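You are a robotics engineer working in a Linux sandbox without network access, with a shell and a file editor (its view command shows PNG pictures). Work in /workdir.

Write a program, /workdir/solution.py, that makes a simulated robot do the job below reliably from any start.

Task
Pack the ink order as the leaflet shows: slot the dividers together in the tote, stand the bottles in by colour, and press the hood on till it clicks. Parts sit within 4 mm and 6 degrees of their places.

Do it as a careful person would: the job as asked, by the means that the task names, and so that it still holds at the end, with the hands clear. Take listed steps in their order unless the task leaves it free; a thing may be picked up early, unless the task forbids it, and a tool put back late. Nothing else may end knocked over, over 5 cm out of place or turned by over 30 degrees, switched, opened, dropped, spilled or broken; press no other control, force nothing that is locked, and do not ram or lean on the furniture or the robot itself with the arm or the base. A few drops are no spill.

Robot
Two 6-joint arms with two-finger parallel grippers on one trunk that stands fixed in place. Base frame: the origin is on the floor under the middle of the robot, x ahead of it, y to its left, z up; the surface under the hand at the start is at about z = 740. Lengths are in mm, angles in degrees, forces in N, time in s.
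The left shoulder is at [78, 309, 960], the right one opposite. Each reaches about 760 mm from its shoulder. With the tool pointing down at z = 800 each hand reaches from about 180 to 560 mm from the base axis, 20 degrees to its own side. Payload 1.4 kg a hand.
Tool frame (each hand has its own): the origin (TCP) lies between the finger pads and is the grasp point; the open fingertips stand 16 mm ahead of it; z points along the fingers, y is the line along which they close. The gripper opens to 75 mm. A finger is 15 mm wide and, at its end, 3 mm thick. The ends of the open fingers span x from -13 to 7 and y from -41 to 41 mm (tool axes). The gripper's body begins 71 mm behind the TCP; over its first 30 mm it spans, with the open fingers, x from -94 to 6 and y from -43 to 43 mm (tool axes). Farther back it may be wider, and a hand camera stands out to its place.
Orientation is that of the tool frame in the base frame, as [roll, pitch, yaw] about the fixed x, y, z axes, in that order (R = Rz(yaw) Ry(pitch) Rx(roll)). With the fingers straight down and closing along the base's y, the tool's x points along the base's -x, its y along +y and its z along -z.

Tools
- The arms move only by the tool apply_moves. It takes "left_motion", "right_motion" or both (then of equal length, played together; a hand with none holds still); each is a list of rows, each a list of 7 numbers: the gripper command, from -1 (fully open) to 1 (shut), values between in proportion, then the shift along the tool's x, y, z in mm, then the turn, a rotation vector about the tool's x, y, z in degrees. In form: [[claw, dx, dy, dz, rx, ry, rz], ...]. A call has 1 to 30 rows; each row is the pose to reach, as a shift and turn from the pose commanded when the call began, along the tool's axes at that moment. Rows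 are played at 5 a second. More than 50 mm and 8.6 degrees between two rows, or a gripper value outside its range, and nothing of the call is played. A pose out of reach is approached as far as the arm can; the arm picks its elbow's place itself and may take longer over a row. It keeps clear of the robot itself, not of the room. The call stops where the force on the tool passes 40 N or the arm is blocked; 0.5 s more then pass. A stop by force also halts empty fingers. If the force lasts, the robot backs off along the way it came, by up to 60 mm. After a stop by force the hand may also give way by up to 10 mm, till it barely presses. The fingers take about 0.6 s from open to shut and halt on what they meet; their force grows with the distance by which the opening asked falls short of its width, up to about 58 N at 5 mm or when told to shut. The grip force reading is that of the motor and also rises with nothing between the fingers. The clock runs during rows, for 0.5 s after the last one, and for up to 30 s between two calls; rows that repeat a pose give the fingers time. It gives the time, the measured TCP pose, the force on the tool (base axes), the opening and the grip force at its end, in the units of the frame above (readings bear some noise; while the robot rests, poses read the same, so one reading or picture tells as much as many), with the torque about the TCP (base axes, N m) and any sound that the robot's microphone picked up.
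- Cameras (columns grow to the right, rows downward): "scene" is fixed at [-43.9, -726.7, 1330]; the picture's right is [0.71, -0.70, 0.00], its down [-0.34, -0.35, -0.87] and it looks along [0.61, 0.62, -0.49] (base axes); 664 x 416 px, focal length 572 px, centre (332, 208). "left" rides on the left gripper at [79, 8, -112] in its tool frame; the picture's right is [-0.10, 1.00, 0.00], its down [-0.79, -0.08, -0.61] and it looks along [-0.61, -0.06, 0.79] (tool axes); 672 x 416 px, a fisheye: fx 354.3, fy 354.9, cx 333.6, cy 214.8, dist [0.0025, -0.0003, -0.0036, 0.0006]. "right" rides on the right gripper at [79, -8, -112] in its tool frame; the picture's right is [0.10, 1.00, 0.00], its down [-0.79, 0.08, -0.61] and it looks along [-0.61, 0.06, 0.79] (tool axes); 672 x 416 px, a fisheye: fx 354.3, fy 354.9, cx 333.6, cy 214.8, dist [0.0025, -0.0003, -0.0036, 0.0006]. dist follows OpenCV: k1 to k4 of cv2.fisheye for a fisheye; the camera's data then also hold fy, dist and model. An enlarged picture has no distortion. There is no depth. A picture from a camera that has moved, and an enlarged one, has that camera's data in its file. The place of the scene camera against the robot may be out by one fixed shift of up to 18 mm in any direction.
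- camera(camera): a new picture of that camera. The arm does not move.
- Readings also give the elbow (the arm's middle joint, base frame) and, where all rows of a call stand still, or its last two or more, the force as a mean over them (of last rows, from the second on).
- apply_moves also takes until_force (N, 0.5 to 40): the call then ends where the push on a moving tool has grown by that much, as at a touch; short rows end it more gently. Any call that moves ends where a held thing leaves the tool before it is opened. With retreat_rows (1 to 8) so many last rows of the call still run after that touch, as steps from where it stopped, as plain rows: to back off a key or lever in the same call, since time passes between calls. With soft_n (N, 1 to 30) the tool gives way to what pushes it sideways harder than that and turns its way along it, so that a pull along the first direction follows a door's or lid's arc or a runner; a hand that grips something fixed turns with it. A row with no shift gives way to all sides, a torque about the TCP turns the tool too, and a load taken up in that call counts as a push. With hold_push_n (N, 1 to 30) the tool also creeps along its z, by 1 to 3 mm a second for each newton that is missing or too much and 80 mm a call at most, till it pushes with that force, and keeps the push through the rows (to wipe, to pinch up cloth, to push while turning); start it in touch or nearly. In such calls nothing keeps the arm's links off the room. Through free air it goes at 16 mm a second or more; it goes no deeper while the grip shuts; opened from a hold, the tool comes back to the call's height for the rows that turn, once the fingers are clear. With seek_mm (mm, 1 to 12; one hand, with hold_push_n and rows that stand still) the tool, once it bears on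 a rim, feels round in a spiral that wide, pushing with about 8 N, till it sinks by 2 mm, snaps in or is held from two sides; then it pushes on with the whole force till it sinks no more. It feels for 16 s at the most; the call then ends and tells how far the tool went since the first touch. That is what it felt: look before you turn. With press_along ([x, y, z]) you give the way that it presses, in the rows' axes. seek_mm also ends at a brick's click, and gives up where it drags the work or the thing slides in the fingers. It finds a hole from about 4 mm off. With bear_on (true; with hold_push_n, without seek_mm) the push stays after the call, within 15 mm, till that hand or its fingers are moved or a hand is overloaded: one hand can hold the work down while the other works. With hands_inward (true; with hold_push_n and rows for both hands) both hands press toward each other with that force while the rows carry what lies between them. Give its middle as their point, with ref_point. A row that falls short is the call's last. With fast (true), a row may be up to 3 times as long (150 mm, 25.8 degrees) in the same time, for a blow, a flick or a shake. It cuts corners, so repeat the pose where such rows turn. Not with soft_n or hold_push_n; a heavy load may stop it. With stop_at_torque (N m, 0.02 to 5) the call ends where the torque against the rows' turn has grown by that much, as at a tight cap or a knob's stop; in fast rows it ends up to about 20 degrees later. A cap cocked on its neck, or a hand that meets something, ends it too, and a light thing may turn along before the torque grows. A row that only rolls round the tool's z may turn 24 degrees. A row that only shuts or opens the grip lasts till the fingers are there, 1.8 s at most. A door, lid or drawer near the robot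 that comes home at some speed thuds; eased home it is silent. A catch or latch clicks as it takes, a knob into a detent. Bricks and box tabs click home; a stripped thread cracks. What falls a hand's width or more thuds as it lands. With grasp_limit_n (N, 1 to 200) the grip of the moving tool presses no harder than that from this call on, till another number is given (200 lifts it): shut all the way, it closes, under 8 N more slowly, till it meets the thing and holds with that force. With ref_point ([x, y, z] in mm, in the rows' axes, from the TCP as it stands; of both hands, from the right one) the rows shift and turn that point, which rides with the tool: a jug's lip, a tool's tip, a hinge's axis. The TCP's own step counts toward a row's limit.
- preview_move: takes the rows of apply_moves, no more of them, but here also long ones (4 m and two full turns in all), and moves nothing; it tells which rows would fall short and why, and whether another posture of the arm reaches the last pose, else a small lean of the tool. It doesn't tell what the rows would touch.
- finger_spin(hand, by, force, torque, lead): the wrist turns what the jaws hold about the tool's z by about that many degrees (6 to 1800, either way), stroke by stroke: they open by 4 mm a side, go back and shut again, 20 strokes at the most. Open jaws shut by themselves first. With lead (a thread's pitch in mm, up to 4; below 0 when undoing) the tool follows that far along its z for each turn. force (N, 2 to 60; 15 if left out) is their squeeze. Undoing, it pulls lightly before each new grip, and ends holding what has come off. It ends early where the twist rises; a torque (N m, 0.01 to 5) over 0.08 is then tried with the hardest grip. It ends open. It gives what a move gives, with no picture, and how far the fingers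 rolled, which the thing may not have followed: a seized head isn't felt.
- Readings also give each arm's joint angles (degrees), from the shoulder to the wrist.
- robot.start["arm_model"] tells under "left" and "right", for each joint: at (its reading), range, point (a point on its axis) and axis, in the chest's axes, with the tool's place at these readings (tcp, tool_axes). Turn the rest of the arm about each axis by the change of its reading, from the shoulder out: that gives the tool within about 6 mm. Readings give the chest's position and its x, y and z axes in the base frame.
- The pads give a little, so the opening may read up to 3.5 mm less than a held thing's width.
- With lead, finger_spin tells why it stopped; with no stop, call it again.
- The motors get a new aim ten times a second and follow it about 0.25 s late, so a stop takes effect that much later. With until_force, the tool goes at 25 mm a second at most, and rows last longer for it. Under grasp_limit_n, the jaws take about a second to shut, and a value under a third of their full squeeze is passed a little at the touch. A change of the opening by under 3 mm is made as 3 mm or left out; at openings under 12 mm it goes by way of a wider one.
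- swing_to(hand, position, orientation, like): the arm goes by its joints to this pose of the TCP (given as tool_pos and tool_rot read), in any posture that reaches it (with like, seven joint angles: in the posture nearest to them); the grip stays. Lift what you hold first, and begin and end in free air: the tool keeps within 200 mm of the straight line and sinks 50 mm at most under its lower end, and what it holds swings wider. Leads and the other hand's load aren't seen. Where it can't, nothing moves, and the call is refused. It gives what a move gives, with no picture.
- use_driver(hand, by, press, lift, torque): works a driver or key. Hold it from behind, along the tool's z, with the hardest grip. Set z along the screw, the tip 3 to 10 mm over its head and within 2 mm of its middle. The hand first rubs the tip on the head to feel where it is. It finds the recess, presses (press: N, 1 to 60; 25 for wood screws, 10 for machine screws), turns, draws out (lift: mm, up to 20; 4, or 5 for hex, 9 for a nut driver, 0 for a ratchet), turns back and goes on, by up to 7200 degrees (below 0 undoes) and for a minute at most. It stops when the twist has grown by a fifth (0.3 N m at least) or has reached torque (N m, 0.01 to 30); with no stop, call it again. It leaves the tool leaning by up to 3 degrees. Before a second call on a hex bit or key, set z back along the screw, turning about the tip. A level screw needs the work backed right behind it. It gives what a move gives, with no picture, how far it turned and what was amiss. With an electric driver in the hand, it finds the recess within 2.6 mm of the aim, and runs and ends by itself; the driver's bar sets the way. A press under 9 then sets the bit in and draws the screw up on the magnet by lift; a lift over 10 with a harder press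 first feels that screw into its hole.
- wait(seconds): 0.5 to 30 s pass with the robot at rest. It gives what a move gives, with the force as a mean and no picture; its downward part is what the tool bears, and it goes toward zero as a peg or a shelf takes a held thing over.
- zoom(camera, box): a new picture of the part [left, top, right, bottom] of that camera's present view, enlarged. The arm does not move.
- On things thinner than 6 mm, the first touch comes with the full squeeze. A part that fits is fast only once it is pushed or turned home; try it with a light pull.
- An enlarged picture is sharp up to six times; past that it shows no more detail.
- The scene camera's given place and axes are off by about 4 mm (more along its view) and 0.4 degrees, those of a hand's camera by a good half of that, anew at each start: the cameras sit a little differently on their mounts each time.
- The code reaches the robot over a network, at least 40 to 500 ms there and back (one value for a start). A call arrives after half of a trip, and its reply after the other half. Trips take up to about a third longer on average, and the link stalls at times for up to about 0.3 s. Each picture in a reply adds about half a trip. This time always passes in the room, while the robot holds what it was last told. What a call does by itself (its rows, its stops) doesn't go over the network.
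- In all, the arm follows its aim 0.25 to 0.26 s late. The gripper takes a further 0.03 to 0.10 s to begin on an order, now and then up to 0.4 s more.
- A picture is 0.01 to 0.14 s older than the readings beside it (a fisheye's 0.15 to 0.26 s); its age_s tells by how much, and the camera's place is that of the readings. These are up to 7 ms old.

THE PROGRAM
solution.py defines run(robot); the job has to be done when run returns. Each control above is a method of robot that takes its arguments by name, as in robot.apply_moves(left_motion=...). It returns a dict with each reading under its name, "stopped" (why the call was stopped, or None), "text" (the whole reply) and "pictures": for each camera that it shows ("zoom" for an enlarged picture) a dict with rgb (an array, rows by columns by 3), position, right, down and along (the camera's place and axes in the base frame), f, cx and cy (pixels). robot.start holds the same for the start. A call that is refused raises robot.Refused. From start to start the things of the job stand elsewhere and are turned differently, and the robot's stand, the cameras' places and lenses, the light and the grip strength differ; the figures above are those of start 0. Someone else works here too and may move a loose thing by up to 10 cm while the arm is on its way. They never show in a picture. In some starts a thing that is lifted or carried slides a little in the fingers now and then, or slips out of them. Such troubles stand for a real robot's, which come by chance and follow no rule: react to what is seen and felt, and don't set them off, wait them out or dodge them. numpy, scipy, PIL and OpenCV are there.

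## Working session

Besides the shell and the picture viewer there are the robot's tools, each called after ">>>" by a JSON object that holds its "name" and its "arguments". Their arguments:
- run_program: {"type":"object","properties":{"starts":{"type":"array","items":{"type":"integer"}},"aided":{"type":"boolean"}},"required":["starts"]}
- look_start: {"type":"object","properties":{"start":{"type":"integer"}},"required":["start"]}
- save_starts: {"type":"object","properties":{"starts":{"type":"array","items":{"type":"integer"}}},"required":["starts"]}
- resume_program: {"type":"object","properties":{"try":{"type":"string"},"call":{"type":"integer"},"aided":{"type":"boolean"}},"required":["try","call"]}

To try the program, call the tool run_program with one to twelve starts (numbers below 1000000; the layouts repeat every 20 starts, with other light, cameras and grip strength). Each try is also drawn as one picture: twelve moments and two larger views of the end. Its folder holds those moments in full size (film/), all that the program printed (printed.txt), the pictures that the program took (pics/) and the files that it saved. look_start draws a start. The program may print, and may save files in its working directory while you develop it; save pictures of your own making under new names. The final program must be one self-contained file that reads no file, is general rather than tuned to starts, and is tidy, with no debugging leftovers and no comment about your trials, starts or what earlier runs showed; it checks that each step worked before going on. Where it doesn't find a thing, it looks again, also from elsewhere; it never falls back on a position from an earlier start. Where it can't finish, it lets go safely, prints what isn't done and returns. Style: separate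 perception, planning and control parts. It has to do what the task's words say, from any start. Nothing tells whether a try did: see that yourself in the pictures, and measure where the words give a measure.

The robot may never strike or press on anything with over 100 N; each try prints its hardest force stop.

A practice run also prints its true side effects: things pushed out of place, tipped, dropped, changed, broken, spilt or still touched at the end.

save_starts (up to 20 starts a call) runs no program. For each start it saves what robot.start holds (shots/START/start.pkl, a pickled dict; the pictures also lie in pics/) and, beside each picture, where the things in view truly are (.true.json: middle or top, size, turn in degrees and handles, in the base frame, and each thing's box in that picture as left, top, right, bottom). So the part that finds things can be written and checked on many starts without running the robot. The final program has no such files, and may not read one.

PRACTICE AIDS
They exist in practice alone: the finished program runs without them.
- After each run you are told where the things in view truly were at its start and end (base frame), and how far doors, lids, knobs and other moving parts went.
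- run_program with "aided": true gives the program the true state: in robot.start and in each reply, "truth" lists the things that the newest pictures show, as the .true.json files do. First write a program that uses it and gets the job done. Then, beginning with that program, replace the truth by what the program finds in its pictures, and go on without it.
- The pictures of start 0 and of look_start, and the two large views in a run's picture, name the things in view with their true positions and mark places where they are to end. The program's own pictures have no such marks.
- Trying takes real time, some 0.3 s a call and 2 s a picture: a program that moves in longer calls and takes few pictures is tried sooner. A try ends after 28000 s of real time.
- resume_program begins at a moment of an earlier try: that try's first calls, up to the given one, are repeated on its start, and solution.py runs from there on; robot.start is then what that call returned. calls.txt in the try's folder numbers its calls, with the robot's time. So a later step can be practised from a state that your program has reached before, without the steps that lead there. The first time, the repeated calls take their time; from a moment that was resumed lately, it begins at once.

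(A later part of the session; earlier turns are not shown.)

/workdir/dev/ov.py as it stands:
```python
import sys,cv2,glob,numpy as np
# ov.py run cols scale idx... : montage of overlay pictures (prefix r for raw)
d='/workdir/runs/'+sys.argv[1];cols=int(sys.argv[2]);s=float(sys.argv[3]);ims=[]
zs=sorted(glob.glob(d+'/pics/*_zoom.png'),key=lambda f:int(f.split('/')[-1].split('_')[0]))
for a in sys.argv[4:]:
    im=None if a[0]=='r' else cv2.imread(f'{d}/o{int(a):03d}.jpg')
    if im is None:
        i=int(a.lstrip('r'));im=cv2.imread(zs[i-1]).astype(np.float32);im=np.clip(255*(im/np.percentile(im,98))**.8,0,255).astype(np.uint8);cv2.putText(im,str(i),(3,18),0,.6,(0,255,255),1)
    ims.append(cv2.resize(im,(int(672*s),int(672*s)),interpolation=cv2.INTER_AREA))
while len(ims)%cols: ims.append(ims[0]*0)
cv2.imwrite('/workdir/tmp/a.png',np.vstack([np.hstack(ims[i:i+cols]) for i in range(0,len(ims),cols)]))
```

View /workdir/runs/021_start1/film.png

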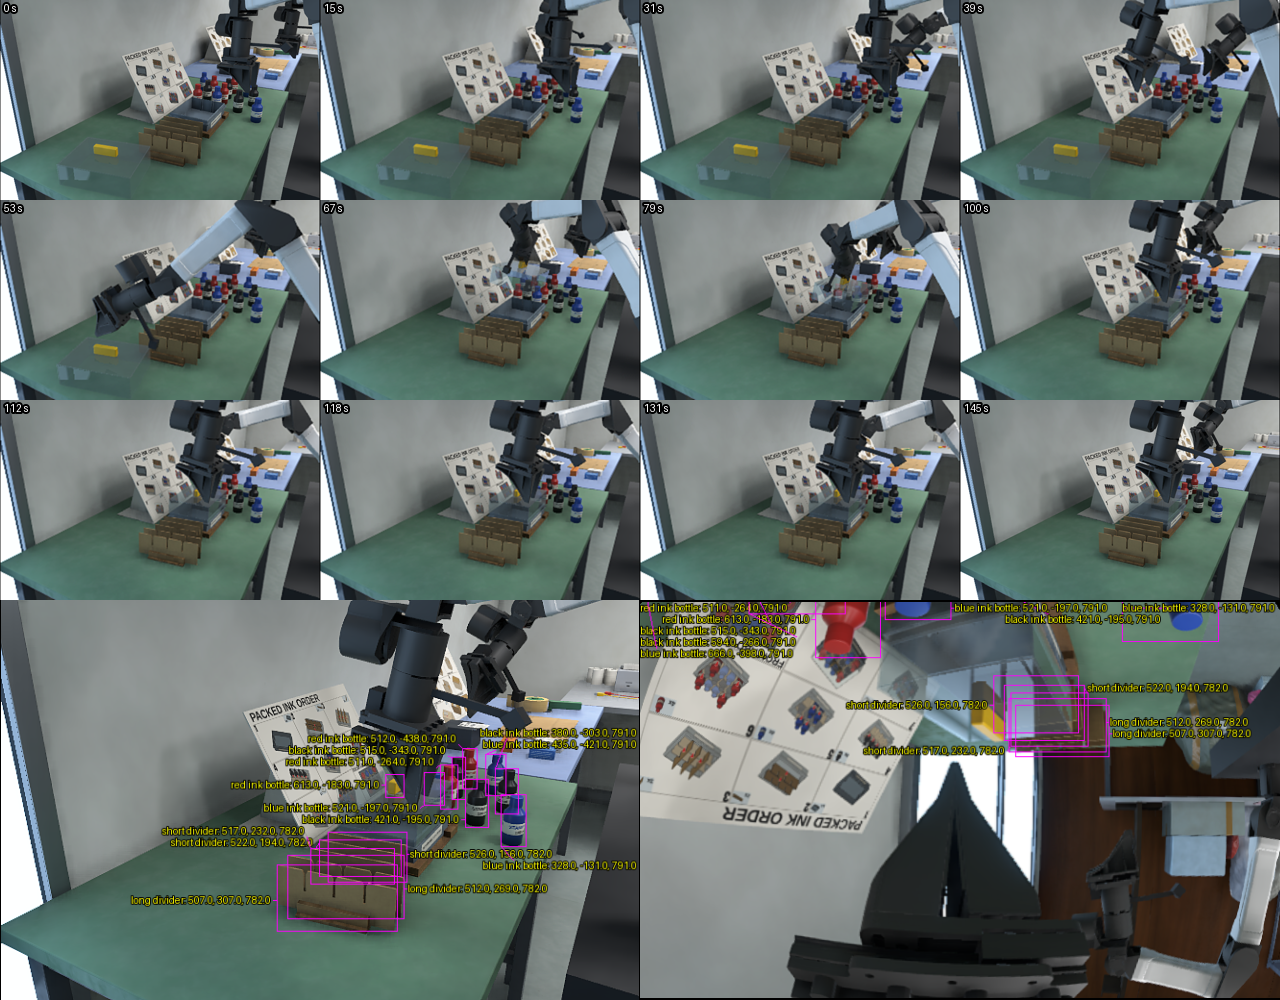

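```bash
cd /workdir && grep -h "stopped\|heard" runs/021_start*/log.txt | cut -c1-420; tail -8 runs/021_start4/calls.txt | cut -c1-300; sed -n '/take_hood hood call/,$p' runs/021_start9/log.txt | cut -c1-200 | sed 's/dq\[[^]]*\] lag\[[^]]*\]//'; grep -h "heard" runs/*/log.txt | sed 's/.*heard/heard/' | sort | uniq -c
```

```text
    play right c58 t131 n5 dq[-0.01 -0.13 0.79 -0.05 0.09 -0.01] lag[0.16 9.13 5.58 9.52 -0.42 0.07] b47 z152.1 F[-2 -1 25] w0.0  heard: snap
    play right c59 t132 n6 dq[0.03 -0.55 0.14 -1.38 -0.04 0.11] lag[0.13 11.33 7.05 12.07 -0.43 -0.02] b48 z158.6 F[0 0 4] w0.0 stopped in row 6 (right hand): the arm was blocked (hand on something outside); the commanded pose is now the measured one
  push 0 tip[2.2 -1.4 145.1] F[-1.3 -0.7 1.4] dq[-0.0 -0.0 -0.1 0.1 -0.0 -0.0] ['stopped', 'text', 't', 'stops so far', 'pictures']
    play right c54 t138 n5 dq[-0.02 -0.36 -0.18 -1.05 -0.05 0.24] lag[-0.14 11.12 6.81 9.82 0.61 -0.41] b46 z156.2 F[1 1 5] w0.0 stopped in row 5 (right hand): the arm was blocked (hand on something outside); the commanded pose is now the measured one heard: snap
  push 0 tip[0.2 -1.1 141.6] F[-0.6 0.0 3.4] dq[-0.0 -0.0 -0.0 0.0 -0.0 -0.1] ['stopped', 'text', 't', 'stops so far', 'pictures']
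52 136.1 s apply_moves
53 138.2 s apply_moves
54 139.8 s apply_moves
55 141.8 s apply_moves
56 147.0 s apply_moves
57 147.3 s zoom
58 151.5 s apply_moves
59 151.8 s zoom
== take_hood hood call 20 t 50
    play left c21 t56 n28  b113 z143.0 F[1 1 -1] w36.0 
    look left pic10 f301
      fit handle s0.79 n94 d[0.9 -5.1 -5.9 -0.5 0.6 -0.8] 0.0s
    play left c23 t58 n4  b113 z130.0 F[-1 -0 0] w36.0 
   step want[0.52 2.40 -0.00 -2.10 0.32 0.20] got[0.42 2.85 -0.25 -2.24 0.23 0.17]
    look left pic11 f301
      fit handle s0.73 n63 d[-0.6 -0.2 0.0 -0.2 0.5 -0.6] 0.0s
  steer True left[-0.5 -0.1 -1.4 -0.2 -0.7 0.0]
    play left c25 t60 n7  b115 z78.3 F[-1 0 1] w36.0 
  steer True left[-1.0 -0.1 0.4 -0.0 -0.7 0.1]
    play left c26 t61 n2  b115 z79.2 F[-1 1 0] w15.6 
    play left c27 t65 n17  b105 z212.9 F[0 0 -2] w15.6 
== take_hood done: hood in tote frame [-41.2 422.8 127.3 -0.9 2.5 2.2] base [503.7 405.8 867.3]
== set_hood hood call 27 t 65
    play left c28 t72 n30  b43 z222.8 F[-4 1 -3] w15.6 
    play right c29 t76 n18  b109 z250.8 F[1 -0 -0] w75.0 
    look right pic12 f638
      fit tote s0.55 n1329 d[-0.2 0.1 0.2 -0.1 -0.1 -0.0] 0.1s
      fit hood s0.66 n297 d[-0.9 -2.1 0.2 0.4 1.5 0.4] 0.0s
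  hood [-0.5 -10.5 88.7 6.1 7.4 1.0] in hand [77.1 -2.8 36.7 0.1 -113.7 0.5]
    play right c31 t80 n15  b83 z246.8 F[-2 1 0] w75.0 
    look right pic13 f679
      fit tote s0.51 n907 d[3.3 -4.8 2.0 -0.1 -0.6 -0.5] 0.1s
      fit hood s0.56 n299 d[-2.3 -0.9 -2.3 -1.4 0.1 0.6] 0.0s
  hood [-2.9 -11.3 86.5 4.7 7.5 1.6] in hand [80.1 -3.7 35.5 -1.3 -113.6 -0.5]
    play left c33 t83 n6  b51 z177.3 F[2 -1 -1] w15.6 
    look right pic14 f760
      fit tote s0.45 n950 d[-0.0 -0.0 0.1 0.0 -0.0 -0.0] 0.1s
      fit hood s0.54 n322 d[1.1 0.6 -1.4 0.8 -0.2 -0.1] 0.1s
  hood [4.7 -6.6 39.6 6.4 5.2 -0.1] in hand [81.0 -3.1 37.1 -0.8 -113.8 0.2]
  gate[103 -78 0] land[-1.8 -3.7 8.9 -1.2 0.9 -0.2]
    play left c35 t85 n3  b51 z172.4 F[-1 0 -2] w15.6 
   step want[-0.00 0.47 -0.00 -0.96 -0.00 -0.00] got[0.08 0.78 -0.10 -0.95 -0.01 0.06]
    look right pic15 f769
      fit tote s0.45 n951 d[0.0 -0.1 0.0 -0.0 -0.0 0.0] 1.3s
      fit hood s0.57 n326 d[-1.3 0.5 -0.5 0.2 0.2 0.2] 0.1s
  hood [5.4 -3.7 34.3 6.9 5.3 0.1] in hand [82.0 -2.6 36.1 -0.8 -113.6 0.6]
  gate[103 -78 0] land[-0.2 1.2 2.9 -0.1 0.7 -0.0]
    play left c37 t88 n3  b51 z161.4 F[-1 -0 -2] w15.6 
   step want[0.00 1.10 0.00 0.00 0.00 0.00] got[0.09 1.26 -0.20 0.19 0.01 0.05]
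    look right pic16 f791
      fit tote s0.42 n968 d[-0.1 -0.0 0.0 -0.0 -0.0 0.0] 1.3s
      fit hood s0.55 n288 d[0.4 -0.1 -0.1 -0.0 -0.1 -0.1] 0.1s
  hood [5.4 -7.0 23.1 5.7 5.7 -0.2] in hand [81.9 -2.7 36.5 -0.7 -113.7 0.5]
  gate[103 -78 0] land[0.6 0.1 -7.3 -0.3 0.6 -0.2]
  enter True
    play left c39 t94 n21  b45 z139.1 F[-3 0 -2] w15.6 
    look right pic17 f862
      fit tote s0.27 n954 d[0.1 0.3 0.0 -0.1 0.0 -0.3] 1.4s
      2 heard: snap
```

```bash
cd /workdir && export OMP_NUM_THREADS=1; python dev/ov.py 021_start1 3 0.66 15 16 17 r22 22 23
```

```text
(no output)
```

View /workdir/tmp/a.png

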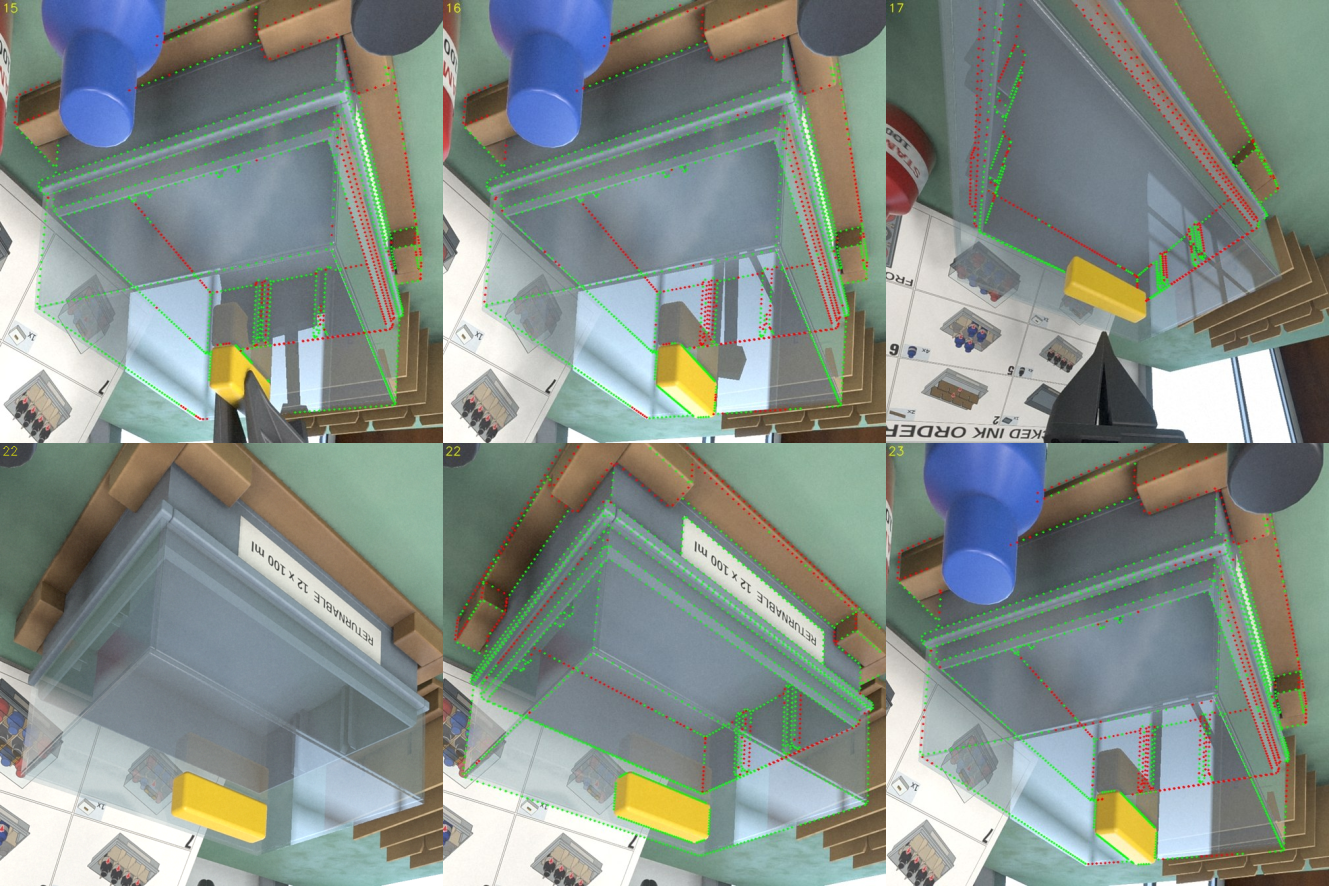

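```bash
cd /workdir && sed -n 48,58p runs/021_start1/calls.txt; cat > solution.py <<'E'
import numpy as np
from scipy.spatial.transform import Rotation
def run(robot):
    r=robot.start
    def show(r): print(r['t'],r['right_tool_pos'],r['right_tool_rot'],r['right_wrist_force'],r['stopped'],[l for l in r['text'].split('\n') if not l.startswith(('left','right','chest','t:'))])
    show(r)
    R=Rotation.from_euler('xyz',r['right_tool_rot'],degrees=True).as_matrix()
    d=(R.T@[0,0,-1]).tolist()
    for f in (10,20,30,30,30):
        r=robot.apply_moves(right_motion=[[1,0,0,0,0,0,0]]*25,hold_push_n=f,press_along=d,bear_on=True);show(r)
    r=robot.apply_moves(right_motion=[[1,*(-20*np.array(d)),0,0,0]]*3);show(r)
E
```

```text
48 114.8 s apply_moves
49 115.0 s zoom
50 117.7 s apply_moves
51 117.8 s zoom
52 121.5 s apply_moves
53 124.1 s apply_moves
54 125.8 s apply_moves
55 127.6 s apply_moves
56 129.2 s apply_moves
57 130.8 s apply_moves
58 132.5 s apply_moves
```

>>> {"name": "resume_program", "arguments": {"try": "021_start1", "call": 52}}

```text
start 1: the program ran to its end; ended at 151 s after 6 calls; force stops 0; side effects: ink hood is still touched; picture: runs/022_start1/film.png
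truly, at the start (base frame, mm): short divider middle [526.0, 156.0, 782.0], turned 7.0 degrees; short divider middle [522.0, 194.0, 782.0], turned 7.0 degrees; short divider middle [517.0, 232.0, 782.0], turned 7.0 degrees; long divider middle [512.0, 269.0, 782.0], turned 7.0 degrees; long divider middle [507.0, 307.0, 782.0], turned 7.0 degrees; red ink bottle middle [511.0, -264.0, 791.0], turned -87.0 degrees; blue ink bottle middle [328.0, -131.0, 791.0], turned -31.0 degrees; blue ink bottle middle [435.0, -421.0, 791.0], turned -42.0 degrees; red ink bottle middle [613.0, -183.0, 791.0], turned -4.0 degrees; black ink bottle middle [421.0, -195.0, 791.0], turned -31.0 degrees; black ink bottle middle [515.0, -343.0, 791.0], turned 25.0 degrees; black ink bottle middle [380.0, -303.0, 791.0], turned 77.0 degrees; black ink bottle middle [594.0, -266.0, 791.0], turned 82.0 degrees; red ink bottle middle [512.0, -438.0, 791.0], turned 112.0 degrees; blue ink bottle middle [666.0, -398.0, 791.0], turned 96.0 degrees; blue ink bottle middle [521.0, -197.0, 791.0], turned 145.0 degrees
truly, at the end (base frame, mm): short divider middle [526.0, 156.0, 782.0], turned 7.0 degrees; short divider middle [522.0, 194.0, 782.0], turned 7.0 degrees; short divider middle [517.0, 232.0, 782.0], turned 7.0 degrees; long divider middle [512.0, 269.0, 782.0], turned 7.0 degrees; long divider middle [507.0, 307.0, 782.0], turned 7.0 degrees; red ink bottle middle [511.0, -264.0, 791.0], turned -87.0 degrees; blue ink bottle middle [328.0, -131.0, 791.0], turned -31.0 degrees; blue ink bottle middle [435.0, -421.0, 791.0], turned -42.0 degrees; red ink bottle middle [613.0, -183.0, 791.0], turned -4.0 degrees; black ink bottle middle [421.0, -195.0, 791.0], turned -31.0 degrees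; black ink bottle middle [515.0, -343.0, 791.0], turned 25.0 degrees; black ink bottle middle [380.0, -303.0, 791.0], turned 77.0 degrees; black ink bottle middle [594.0, -266.0, 791.0], turned 82.0 degrees; red ink bottle middle [512.0, -438.0, 791.0], turned 112.0 degrees; blue ink bottle middle [666.0, -398.0, 791.0], turned 96.0 degrees; blue ink bottle middle [521.0, -197.0, 791.0], turned 145.0 degrees
121.5 [536.7, -18.0, 897.3] [179.7, 31.8, -149.5] [0.9, 0.1, 3.9] None []
127.1 [540.8, -15.5, 895.5] [179.8, 34.3, -149.5] [-1.2, -0.7, 8.7] None []
133.2 [592.5, 9.8, 870.9] [-179.5, 49.2, -149.9] [0.5, -0.1, 0.2] stopped in row 25 (right hand): the arm was blocked (hand on something outside); the commanded pose is now the measured one ['stops so far: 1', 'stopped in row 25 (right hand): the arm was blocked (hand on something outside); the commanded pose is now the measured one']
138.9 [619.1, 24.7, 861.1] [-179.5, 53.1, -150.0] [-9.0, -4.9, 16.1] None ['stops so far: 1']
144.5 [625.1, 27.0, 854.7] [-179.3, 51.7, -150.0] [-14.3, -7.4, 26.8] None ['heard: snap', 'stops so far: 1']
150.1 [625.1, 27.4, 854.6] [-179.3, 51.7, -149.9] [-14.6, -8.3, 26.9] None ['stops so far: 1']
151.3 [624.5, 27.3, 858.0] [-179.3, 52.8, -149.9] [-3.7, -1.1, 22.1] None ['stops so far: 1']
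```

```bash
cd /workdir && ls runs/017_start0 | grep -v jpg; awk '/== take_bottle/{n++} n==6' runs/017_start3/log.txt | grep -v "look " | cut -c1-170 | sed 's/dq\[[^]]*\] lag\[[^]]*\]//' | head -70; grep -n -B6 -A3 "left the tool" runs/016_start5/log.txt | cut -c1-330
```

```text
calls.txt
ev.pkl
film
film.png
log.txt
pics
printed.txt
solution.py
== take_bottle done: black bottle in tote frame [-107.7 -248.5 111.8 -1.0 1.9 -0.5] base [423.6 -311.7 851.8]
== set_bottle black bottle call 216 t 369
    play right c217 t374 n20  b33 z215.2 F[-3 -2 -2] w25.1 
      fit tote s0.54 n1130 d[1.6 2.3 1.1 0.4 -0.6 0.0] 0.2s
      fit bottle s0.71 n117 d[2.2 -1.8 0.1 0.9 -0.0 -0.1] 0.0s
  gate[0 0 0] land[-8.9 1.0 40.0 1.3 5.2 -0.2]
    play right c219 t376 n7  b33 z181.0 F[-1 -1 -2] w25.1 
   step want[-0.00 4.01 -0.00 -1.67 -1.49 -4.67] got[-0.13 3.74 0.41 -2.08 -1.24 -5.06]
      fit tote s0.55 n997 d[0.3 0.1 -0.3 0.2 -0.0 0.0] 0.2s
      fit bottle s0.68 n117 d[0.7 0.1 -0.2 0.0 -0.4 0.0] 0.0s
  gate[0 0 0] land[2.6 -2.2 7.0 -0.0 3.2 4.7]
    play right c221 t378 n4  b33 z180.3 F[-0 -1 -1] w25.1 
   step want[-0.00 -0.00 -0.00 0.49 -1.29 -2.28] got[0.02 -0.46 0.97 0.31 -0.82 -2.22]
      fit tote s0.55 n1124 d[-0.2 0.6 0.4 0.1 -0.0 0.1] 0.2s
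      fit bottle s0.70 n118 d[-0.1 -0.1 0.1 -0.0 0.0 -0.0] 0.0s
  gate[0 0 0] land[-2.0 -2.0 6.1 -0.4 3.8 7.0]
    play right c223 t380 n3  b33 z183.1 F[-3 -2 -2] w25.1 
   step want[-0.00 -0.00 -0.00 -0.44 -0.00 1.26] got[-0.11 -0.43 0.46 -0.81 -0.04 1.23]
      fit tote s0.56 n1042 d[0.2 -0.6 -0.1 0.0 -0.1 -0.2] 0.2s
      fit bottle s0.68 n118 d[-0.1 -0.0 -0.2 -0.1 0.2 -0.0] 0.0s
  gate[0 0 0] land[1.2 0.1 9.0 0.1 3.6 6.0]
    play right c225 t382 n2  b33 z180.5 F[-1 -1 -1] w25.1 
   step want[-0.00 0.33 -0.00 -0.00 -0.00 -0.00] got[-0.09 -0.02 0.74 -0.43 -0.02 -0.07]
      fit tote s0.56 n1030 d[0.3 -0.2 -0.3 -0.0 -0.1 0.0] 0.2s
      fit bottle s0.69 n118 d[-0.1 0.0 0.1 0.1 0.0 0.0] 0.0s
  gate[0 0 0] land[1.1 0.2 6.6 0.2 3.7 6.0]
    play right c227 t384 n3  b32 z165.9 F[-1 0 -1] w25.1 
   step want[0.00 1.50 0.00 0.00 0.00 0.00] got[-0.13 1.38 0.60 -0.38 -0.05 0.01]
      fit tote s0.53 n1028 d[0.3 -0.5 0.2 0.1 -0.1 -0.1] 0.2s
      fit bottle s0.71 n109 d[-0.2 0.2 0.1 0.2 0.1 0.0] 0.0s
  gate[0 0 0] land[1.2 0.1 -8.2 0.4 3.8 6.0]
  enter True
    play right c229 t390 n22  b59 z100.9 F[1 -1 0] w25.1 
      fit tote s0.51 n975 d[-0.7 1.5 -0.2 -0.2 -0.4 0.1] 0.2s
      fit bottle s0.62 n28 d[0.2 0.0 0.0 0.0 0.1 0.0] 0.3s
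  seated True [0.4 -0.5 -1.0 0.2 0.3 -0.3]
    play right c231 t392 n2  b59 z101.4 F[-0 -0 1] w39.9 
    play right c232 t394 n6  b52 z146.4 F[0 -1 -1] w39.9 
== set_bottle done: black bottle in tote frame [0.0 25.0 7.6 0.0 0.0 29.1] base [527.1 -36.4 747.6]
 plan black bottle right g0 lean40 cost60 from[658 -298] to[529 -136 748] tilt0 (0, -75.0, 7.6)
452-  steer True left[-0.7 -0.1 5.7 -0.2 -0.1 -0.4]
453-    play right c159 t268 n6 dq[-0.22 6.78 4.14 -10.77 -0.50 -0.29] lag[-0.04 0.95 0.38 -0.85 -0.22 -0.45] b119 z94.2 F[1 0 0] w43.9 
454-    look right pic75 f301
455-      fit bottle s0.50 n139 d[-0.2 -1.5 -0.2 0.1 -0.0 -0.1] 0.4s
456-  steer True left[-0.1 -1.6 1.5 0.1 -0.2 -0.4]
457-    play right c161 t270 n2 dq[-0.03 0.09 0.22 -0.38 0.08 -0.39] lag[-0.03 0.92 0.25 -0.59 -0.32 -0.21] b119 z93.9 F[-1 -0 2] w25.0 
458:    play right c162 t273 n13 dq[0.10 -10.46 -11.01 21.47 -0.03 -0.15] lag[-0.15 -2.57 -5.92 7.51 -0.06 0.15] b108 z180.3 F[-0 0 -2] w0.0 stopped in row 9 (right hand): the held thing left the tool; the commanded pose is now the measured one
459-== take_bottle done: black bottle in tote frame [-93.6 -239.8 87.1 0.7 -0.2 10.8] base [432.0 -253.2 827.1]
460-== set_bottle black bottle call 162 t 273
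461-    play right c163 t278 n21 dq[23.31 44.01 -70.59 29.81 -15.10 -22.02] lag[0.34 1.06 -0.93 0.70 -0.35 -0.47] b38 z216.0 F[-2 -2 -1] w0.0 
```

```bash
cd /workdir && for s in 0 9 13; do echo "-- $s"; tail -17 runs/017_start$s/log.txt | cut -c1-170 | sed 's/dq\[[^]]*\] lag\[[^]]*\]//' ; done; echo; for s in 0 3 9 13; do awk '/== set_bottle .* call/{b=1} /== take_div/{b=0} b&&/fit tote/{l=$0} b&&/seated/{print l, $0}' runs/017_start$s/log.txt | sed 's/  */ /g' | cut -c1-130; done
```

```text
-- 0
  gate[0 0 0] land[1.1 0.4 -9.3 -0.7 4.3 1.2]
  enter True
    play right c294 t527 n21  b59 z100.9 F[0 0 2] w24.7 
    look right pic133 f301
      fit tote s0.41 n293 d[-4.5 -0.7 4.6 -0.2 0.8 -0.7] 1.2s
      fit bottle s0.34 n13 d[0.2 1.0 0.3 0.0 0.3 0.1] 0.2s
  seated False [8.0 -1.5 -2.7 0.2 -1.3 0.6]
    play right c296 t531 n5  b59 z97.4 F[1 1 0] w24.7 
    look right pic134 f301
      fit tote s0.43 n287 d[0.8 7.6 -1.7 0.5 -0.7 0.6] 1.2s
      fit bottle s0.36 n12 d[0.1 0.8 0.4 0.1 0.3 0.1] 0.3s
  seated False [2.9 -5.8 -2.1 0.2 -0.4 -0.9]
    play right c298 t535 n6  b59 z97.7 F[0 -1 3] w24.7 
    look right pic135 f301
      fit tote s0.50 n292 d[-0.1 1.2 -0.1 0.4 -0.1 0.4] 0.1s
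      fit bottle s0.33 n13 d[0.0 0.4 0.3 -0.0 0.2 0.0] 0.3s
  seated False [6.8 -4.5 -2.1 -0.4 -1.0 -0.6]
-- 9
  gate[0 0 0] land[-2.9 0.7 -8.0 -0.2 4.1 14.5]
  enter True
    play right c360 t607 n28  b69 z101.5 F[0 0 3] w24.8 
    look right pic162 f301
      fit tote s0.46 n1046 d[-2.9 -2.5 0.3 -0.1 -0.5 0.0] 0.2s
      fit bottle s0.49 n58 d[0.5 0.2 -0.4 -0.0 -0.1 0.0] 0.3s
  seated False [5.4 1.4 0.3 0.2 -0.3 0.0]
    play right c362 t610 n5  b70 z100.8 F[-1 0 2] w24.8 
    look right pic163 f301
      fit tote s0.49 n1030 d[1.1 -1.1 -0.3 0.1 -0.6 0.0] 0.2s
      fit bottle s0.46 n57 d[0.4 -0.0 -0.3 -0.1 -0.1 0.0] 0.4s
  seated False [5.6 1.0 -0.7 0.0 -0.8 0.1]
    play right c364 t613 n6  b71 z100.4 F[0 0 6] w24.8 
    look right pic164 f301
      fit tote s0.49 n1027 d[1.9 -0.7 -0.3 0.3 -0.5 -0.0] 0.2s
      fit bottle s0.47 n56 d[0.0 -0.2 0.1 -0.2 -0.1 -0.0] 0.3s
  seated False [6.7 0.8 -0.8 -0.0 -1.2 0.2]
-- 13
  gate[0 0 0] land[0.4 -0.2 -7.3 0.6 3.2 -6.6]
  enter True
    play right c281 t440 n22  b56 z99.8 F[-0 1 2] w24.2 
    look right pic126 f301
      fit tote s0.55 n372 d[-0.7 -1.5 0.9 -0.5 0.1 -0.3] 0.1s
      fit bottle s0.36 n25 d[1.8 1.3 -1.0 0.4 0.2 0.2] 0.3s
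  seated False [4.9 1.1 -0.1 0.6 -0.6 0.5]
    play right c283 t442 n4  b57 z99.0 F[0 0 6] w24.2 
    look right pic127 f301
      fit tote s0.55 n358 d[-0.7 1.1 -0.2 -0.2 0.0 0.1] 0.1s
      fit bottle s0.39 n26 d[0.0 0.5 -0.2 0.3 0.1 0.0] 0.3s
  seated False [8.1 1.6 -0.6 0.7 -1.4 -0.1]
    play right c285 t444 n6  b57 z99.1 F[1 -0 6] w24.2 
    look right pic128 f301
      fit tote s0.56 n357 d[0.4 0.1 -0.2 0.0 -0.0 0.0] 0.1s
      fit bottle s0.35 n26 d[0.2 1.7 -0.1 0.5 0.1 0.2] 0.3s
  seated False [8.7 3.1 -0.7 0.7 -1.5 0.2]

 fit tote s0.61 n585 d[-0.4 -0.5 -0.9 0.2 0.3 -0.1] 0.1s seated True [2.1 1.8 0.1 -0.1 -0.1 0.1]
 fit tote s0.58 n803 d[1.1 0.9 0.3 0.6 -0.3 -0.1] 0.1s seated True [0.4 -0.4 0.4 -0.6 1.0 -0.0]
 fit tote s0.56 n1106 d[3.0 2.4 0.9 0.2 -0.2 0.1] 0.2s seated True [0.8 -0.6 -1.0 -0.4 -0.5 -0.2]
 fit tote s0.56 n950 d[2.5 0.2 1.0 0.0 -0.7 -0.1] 0.2s seated True [1.4 -0.8 -0.8 -0.4 0.1 0.0]
 fit tote s0.41 n293 d[-4.5 -0.7 4.6 -0.2 0.8 -0.7] 1.2s seated False [8.0 -1.5 -2.7 0.2 -1.3 0.6]
 fit tote s0.43 n287 d[0.8 7.6 -1.7 0.5 -0.7 0.6] 1.2s seated False [2.9 -5.8 -2.1 0.2 -0.4 -0.9]
 fit tote s0.50 n292 d[-0.1 1.2 -0.1 0.4 -0.1 0.4] 0.1s seated False [6.8 -4.5 -2.1 -0.4 -1.0 -0.6]
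 fit tote s0.58 n755 d[-0.7 -1.7 -0.7 0.3 -0.1 -0.2] 0.1s seated True [3.7 1.8 -0.4 0.2 -0.4 0.6]
 fit tote s0.55 n1189 d[0.6 -1.0 -0.3 0.2 0.0 -0.3] 0.2s seated True [-0.8 0.3 -0.7 -0.2 0.3 0.4]
 fit tote s0.51 n975 d[-0.7 1.5 -0.2 -0.2 -0.4 0.1] 0.2s seated True [0.4 -0.5 -1.0 0.2 0.3 -0.3]
 fit tote s0.55 n1031 d[0.3 0.4 0.0 0.2 -0.4 -0.2] 0.2s seated True [1.3 0.6 -0.2 -0.2 0.1 -0.1]
 fit tote s0.64 n340 d[-0.4 0.0 0.4 -0.1 0.0 -0.2] 0.1s seated True [3.7 -1.6 -0.6 -0.2 -0.4 -0.1]
 fit tote s0.54 n456 d[-1.5 2.3 0.2 0.3 0.3 0.2] 0.1s seated True [1.6 -1.6 -1.1 -0.1 -0.5 -0.0]
 fit tote s0.53 n1051 d[-0.3 2.1 -0.5 0.2 -0.9 0.2] 0.2s seated True [2.0 -0.5 0.8 0.4 0.5 -0.2]
 fit tote s0.52 n943 d[0.2 1.7 0.7 -0.0 -0.5 0.1] 0.2s seated True [0.6 -0.1 -0.7 0.2 -0.2 -0.3]
 fit tote s0.62 n188 d[-0.1 -0.9 -1.4 0.0 0.2 -0.5] 0.1s seated True [1.0 0.7 -0.5 -0.3 -0.3 0.3]
 fit tote s0.52 n538 d[0.2 1.8 1.2 0.2 -0.3 0.1] 0.1s seated True [-1.2 -0.9 -1.1 0.4 -0.5 0.2]
 fit tote s0.53 n1004 d[1.7 1.9 -0.1 0.2 -0.6 -0.1] 0.2s seated True [0.9 0.8 -1.9 -0.1 0.3 0.1]
 fit tote s0.46 n485 d[2.2 2.7 0.3 0.6 -0.4 0.4] 0.1s seated True [1.1 1.4 0.9 0.2 0.5 -0.2]
 fit tote s0.42 n660 d[0.8 -1.5 -0.6 0.1 -0.6 -0.5] 1.4s seated True [1.3 0.7 0.6 -0.1 0.7 0.5]
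 fit tote s0.54 n803 d[0.8 0.7 0.3 0.3 0.5 0.2] 0.1s seated True [0.1 -1.3 -0.3 -1.4 -0.7 -0.3]
 fit tote s0.48 n1099 d[0.9 1.0 0.3 -0.3 -0.5 -0.2] 0.2s seated True [2.5 -1.8 -0.7 0.3 -0.1 0.4]
 fit tote s0.51 n1059 d[0.0 -1.1 0.7 0.2 -0.1 -0.1] 0.2s seated True [2.8 0.9 -0.9 -0.4 -0.1 0.0]
 fit tote s0.47 n342 d[-2.8 0.0 -0.3 -1.0 0.6 -0.5] 0.1s seated True [3.0 -0.7 -2.5 1.0 -0.9 0.8]
 fit tote s0.39 n473 d[2.0 -3.3 0.4 0.0 0.9 -0.4] 1.7s seated True [2.0 1.5 0.6 -1.1 -1.1 0.2]
 fit tote s0.46 n1046 d[-2.9 -2.5 0.3 -0.1 -0.5 0.0] 0.2s seated False [5.4 1.4 0.3 0.2 -0.3 0.0]
 fit tote s0.49 n1030 d[1.1 -1.1 -0.3 0.1 -0.6 0.0] 0.2s seated False [5.6 1.0 -0.7 0.0 -0.8 0.1]
 fit tote s0.49 n1027 d[1.9 -0.7 -0.3 0.3 -0.5 -0.0] 0.2s seated False [6.7 0.8 -0.8 -0.0 -1.2 0.2]
 fit tote s0.61 n1126 d[-0.4 1.2 -0.3 0.0 -0.2 -0.2] 0.2s seated True [2.8 -1.1 -1.0 0.3 0.1 -0.3]
 fit tote s0.56 n1063 d[-0.2 1.6 -0.3 -0.0 0.1 0.1] 0.2s seated True [1.4 -1.6 -1.5 -0.3 -0.0 -0.3]
 fit tote s0.52 n610 d[-0.4 -0.5 1.0 -0.7 0.3 -0.3] 0.1s seated True [2.2 1.0 -1.7 0.3 -0.5 0.3]
 fit tote s0.57 n663 d[0.8 -0.4 0.3 -0.1 -0.2 0.0] 0.1s seated True [1.6 2.0 -0.6 0.2 0.1 0.3]
 fit tote s0.55 n372 d[-0.7 -1.5 0.9 -0.5 0.1 -0.3] 0.1s seated False [4.9 1.1 -0.1 0.6 -0.6 0.5]
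 fit tote s0.55 n358 d[-0.7 1.1 -0.2 -0.2 0.0 0.1] 0.1s seated False [8.1 1.6 -0.6 0.7 -1.4 -0.1]
 fit tote s0.56 n357 d[0.4 0.1 -0.2 0.0 -0.0 0.0] 0.1s seated False [8.7 3.1 -0.7 0.7 -1.5 0.2]
```

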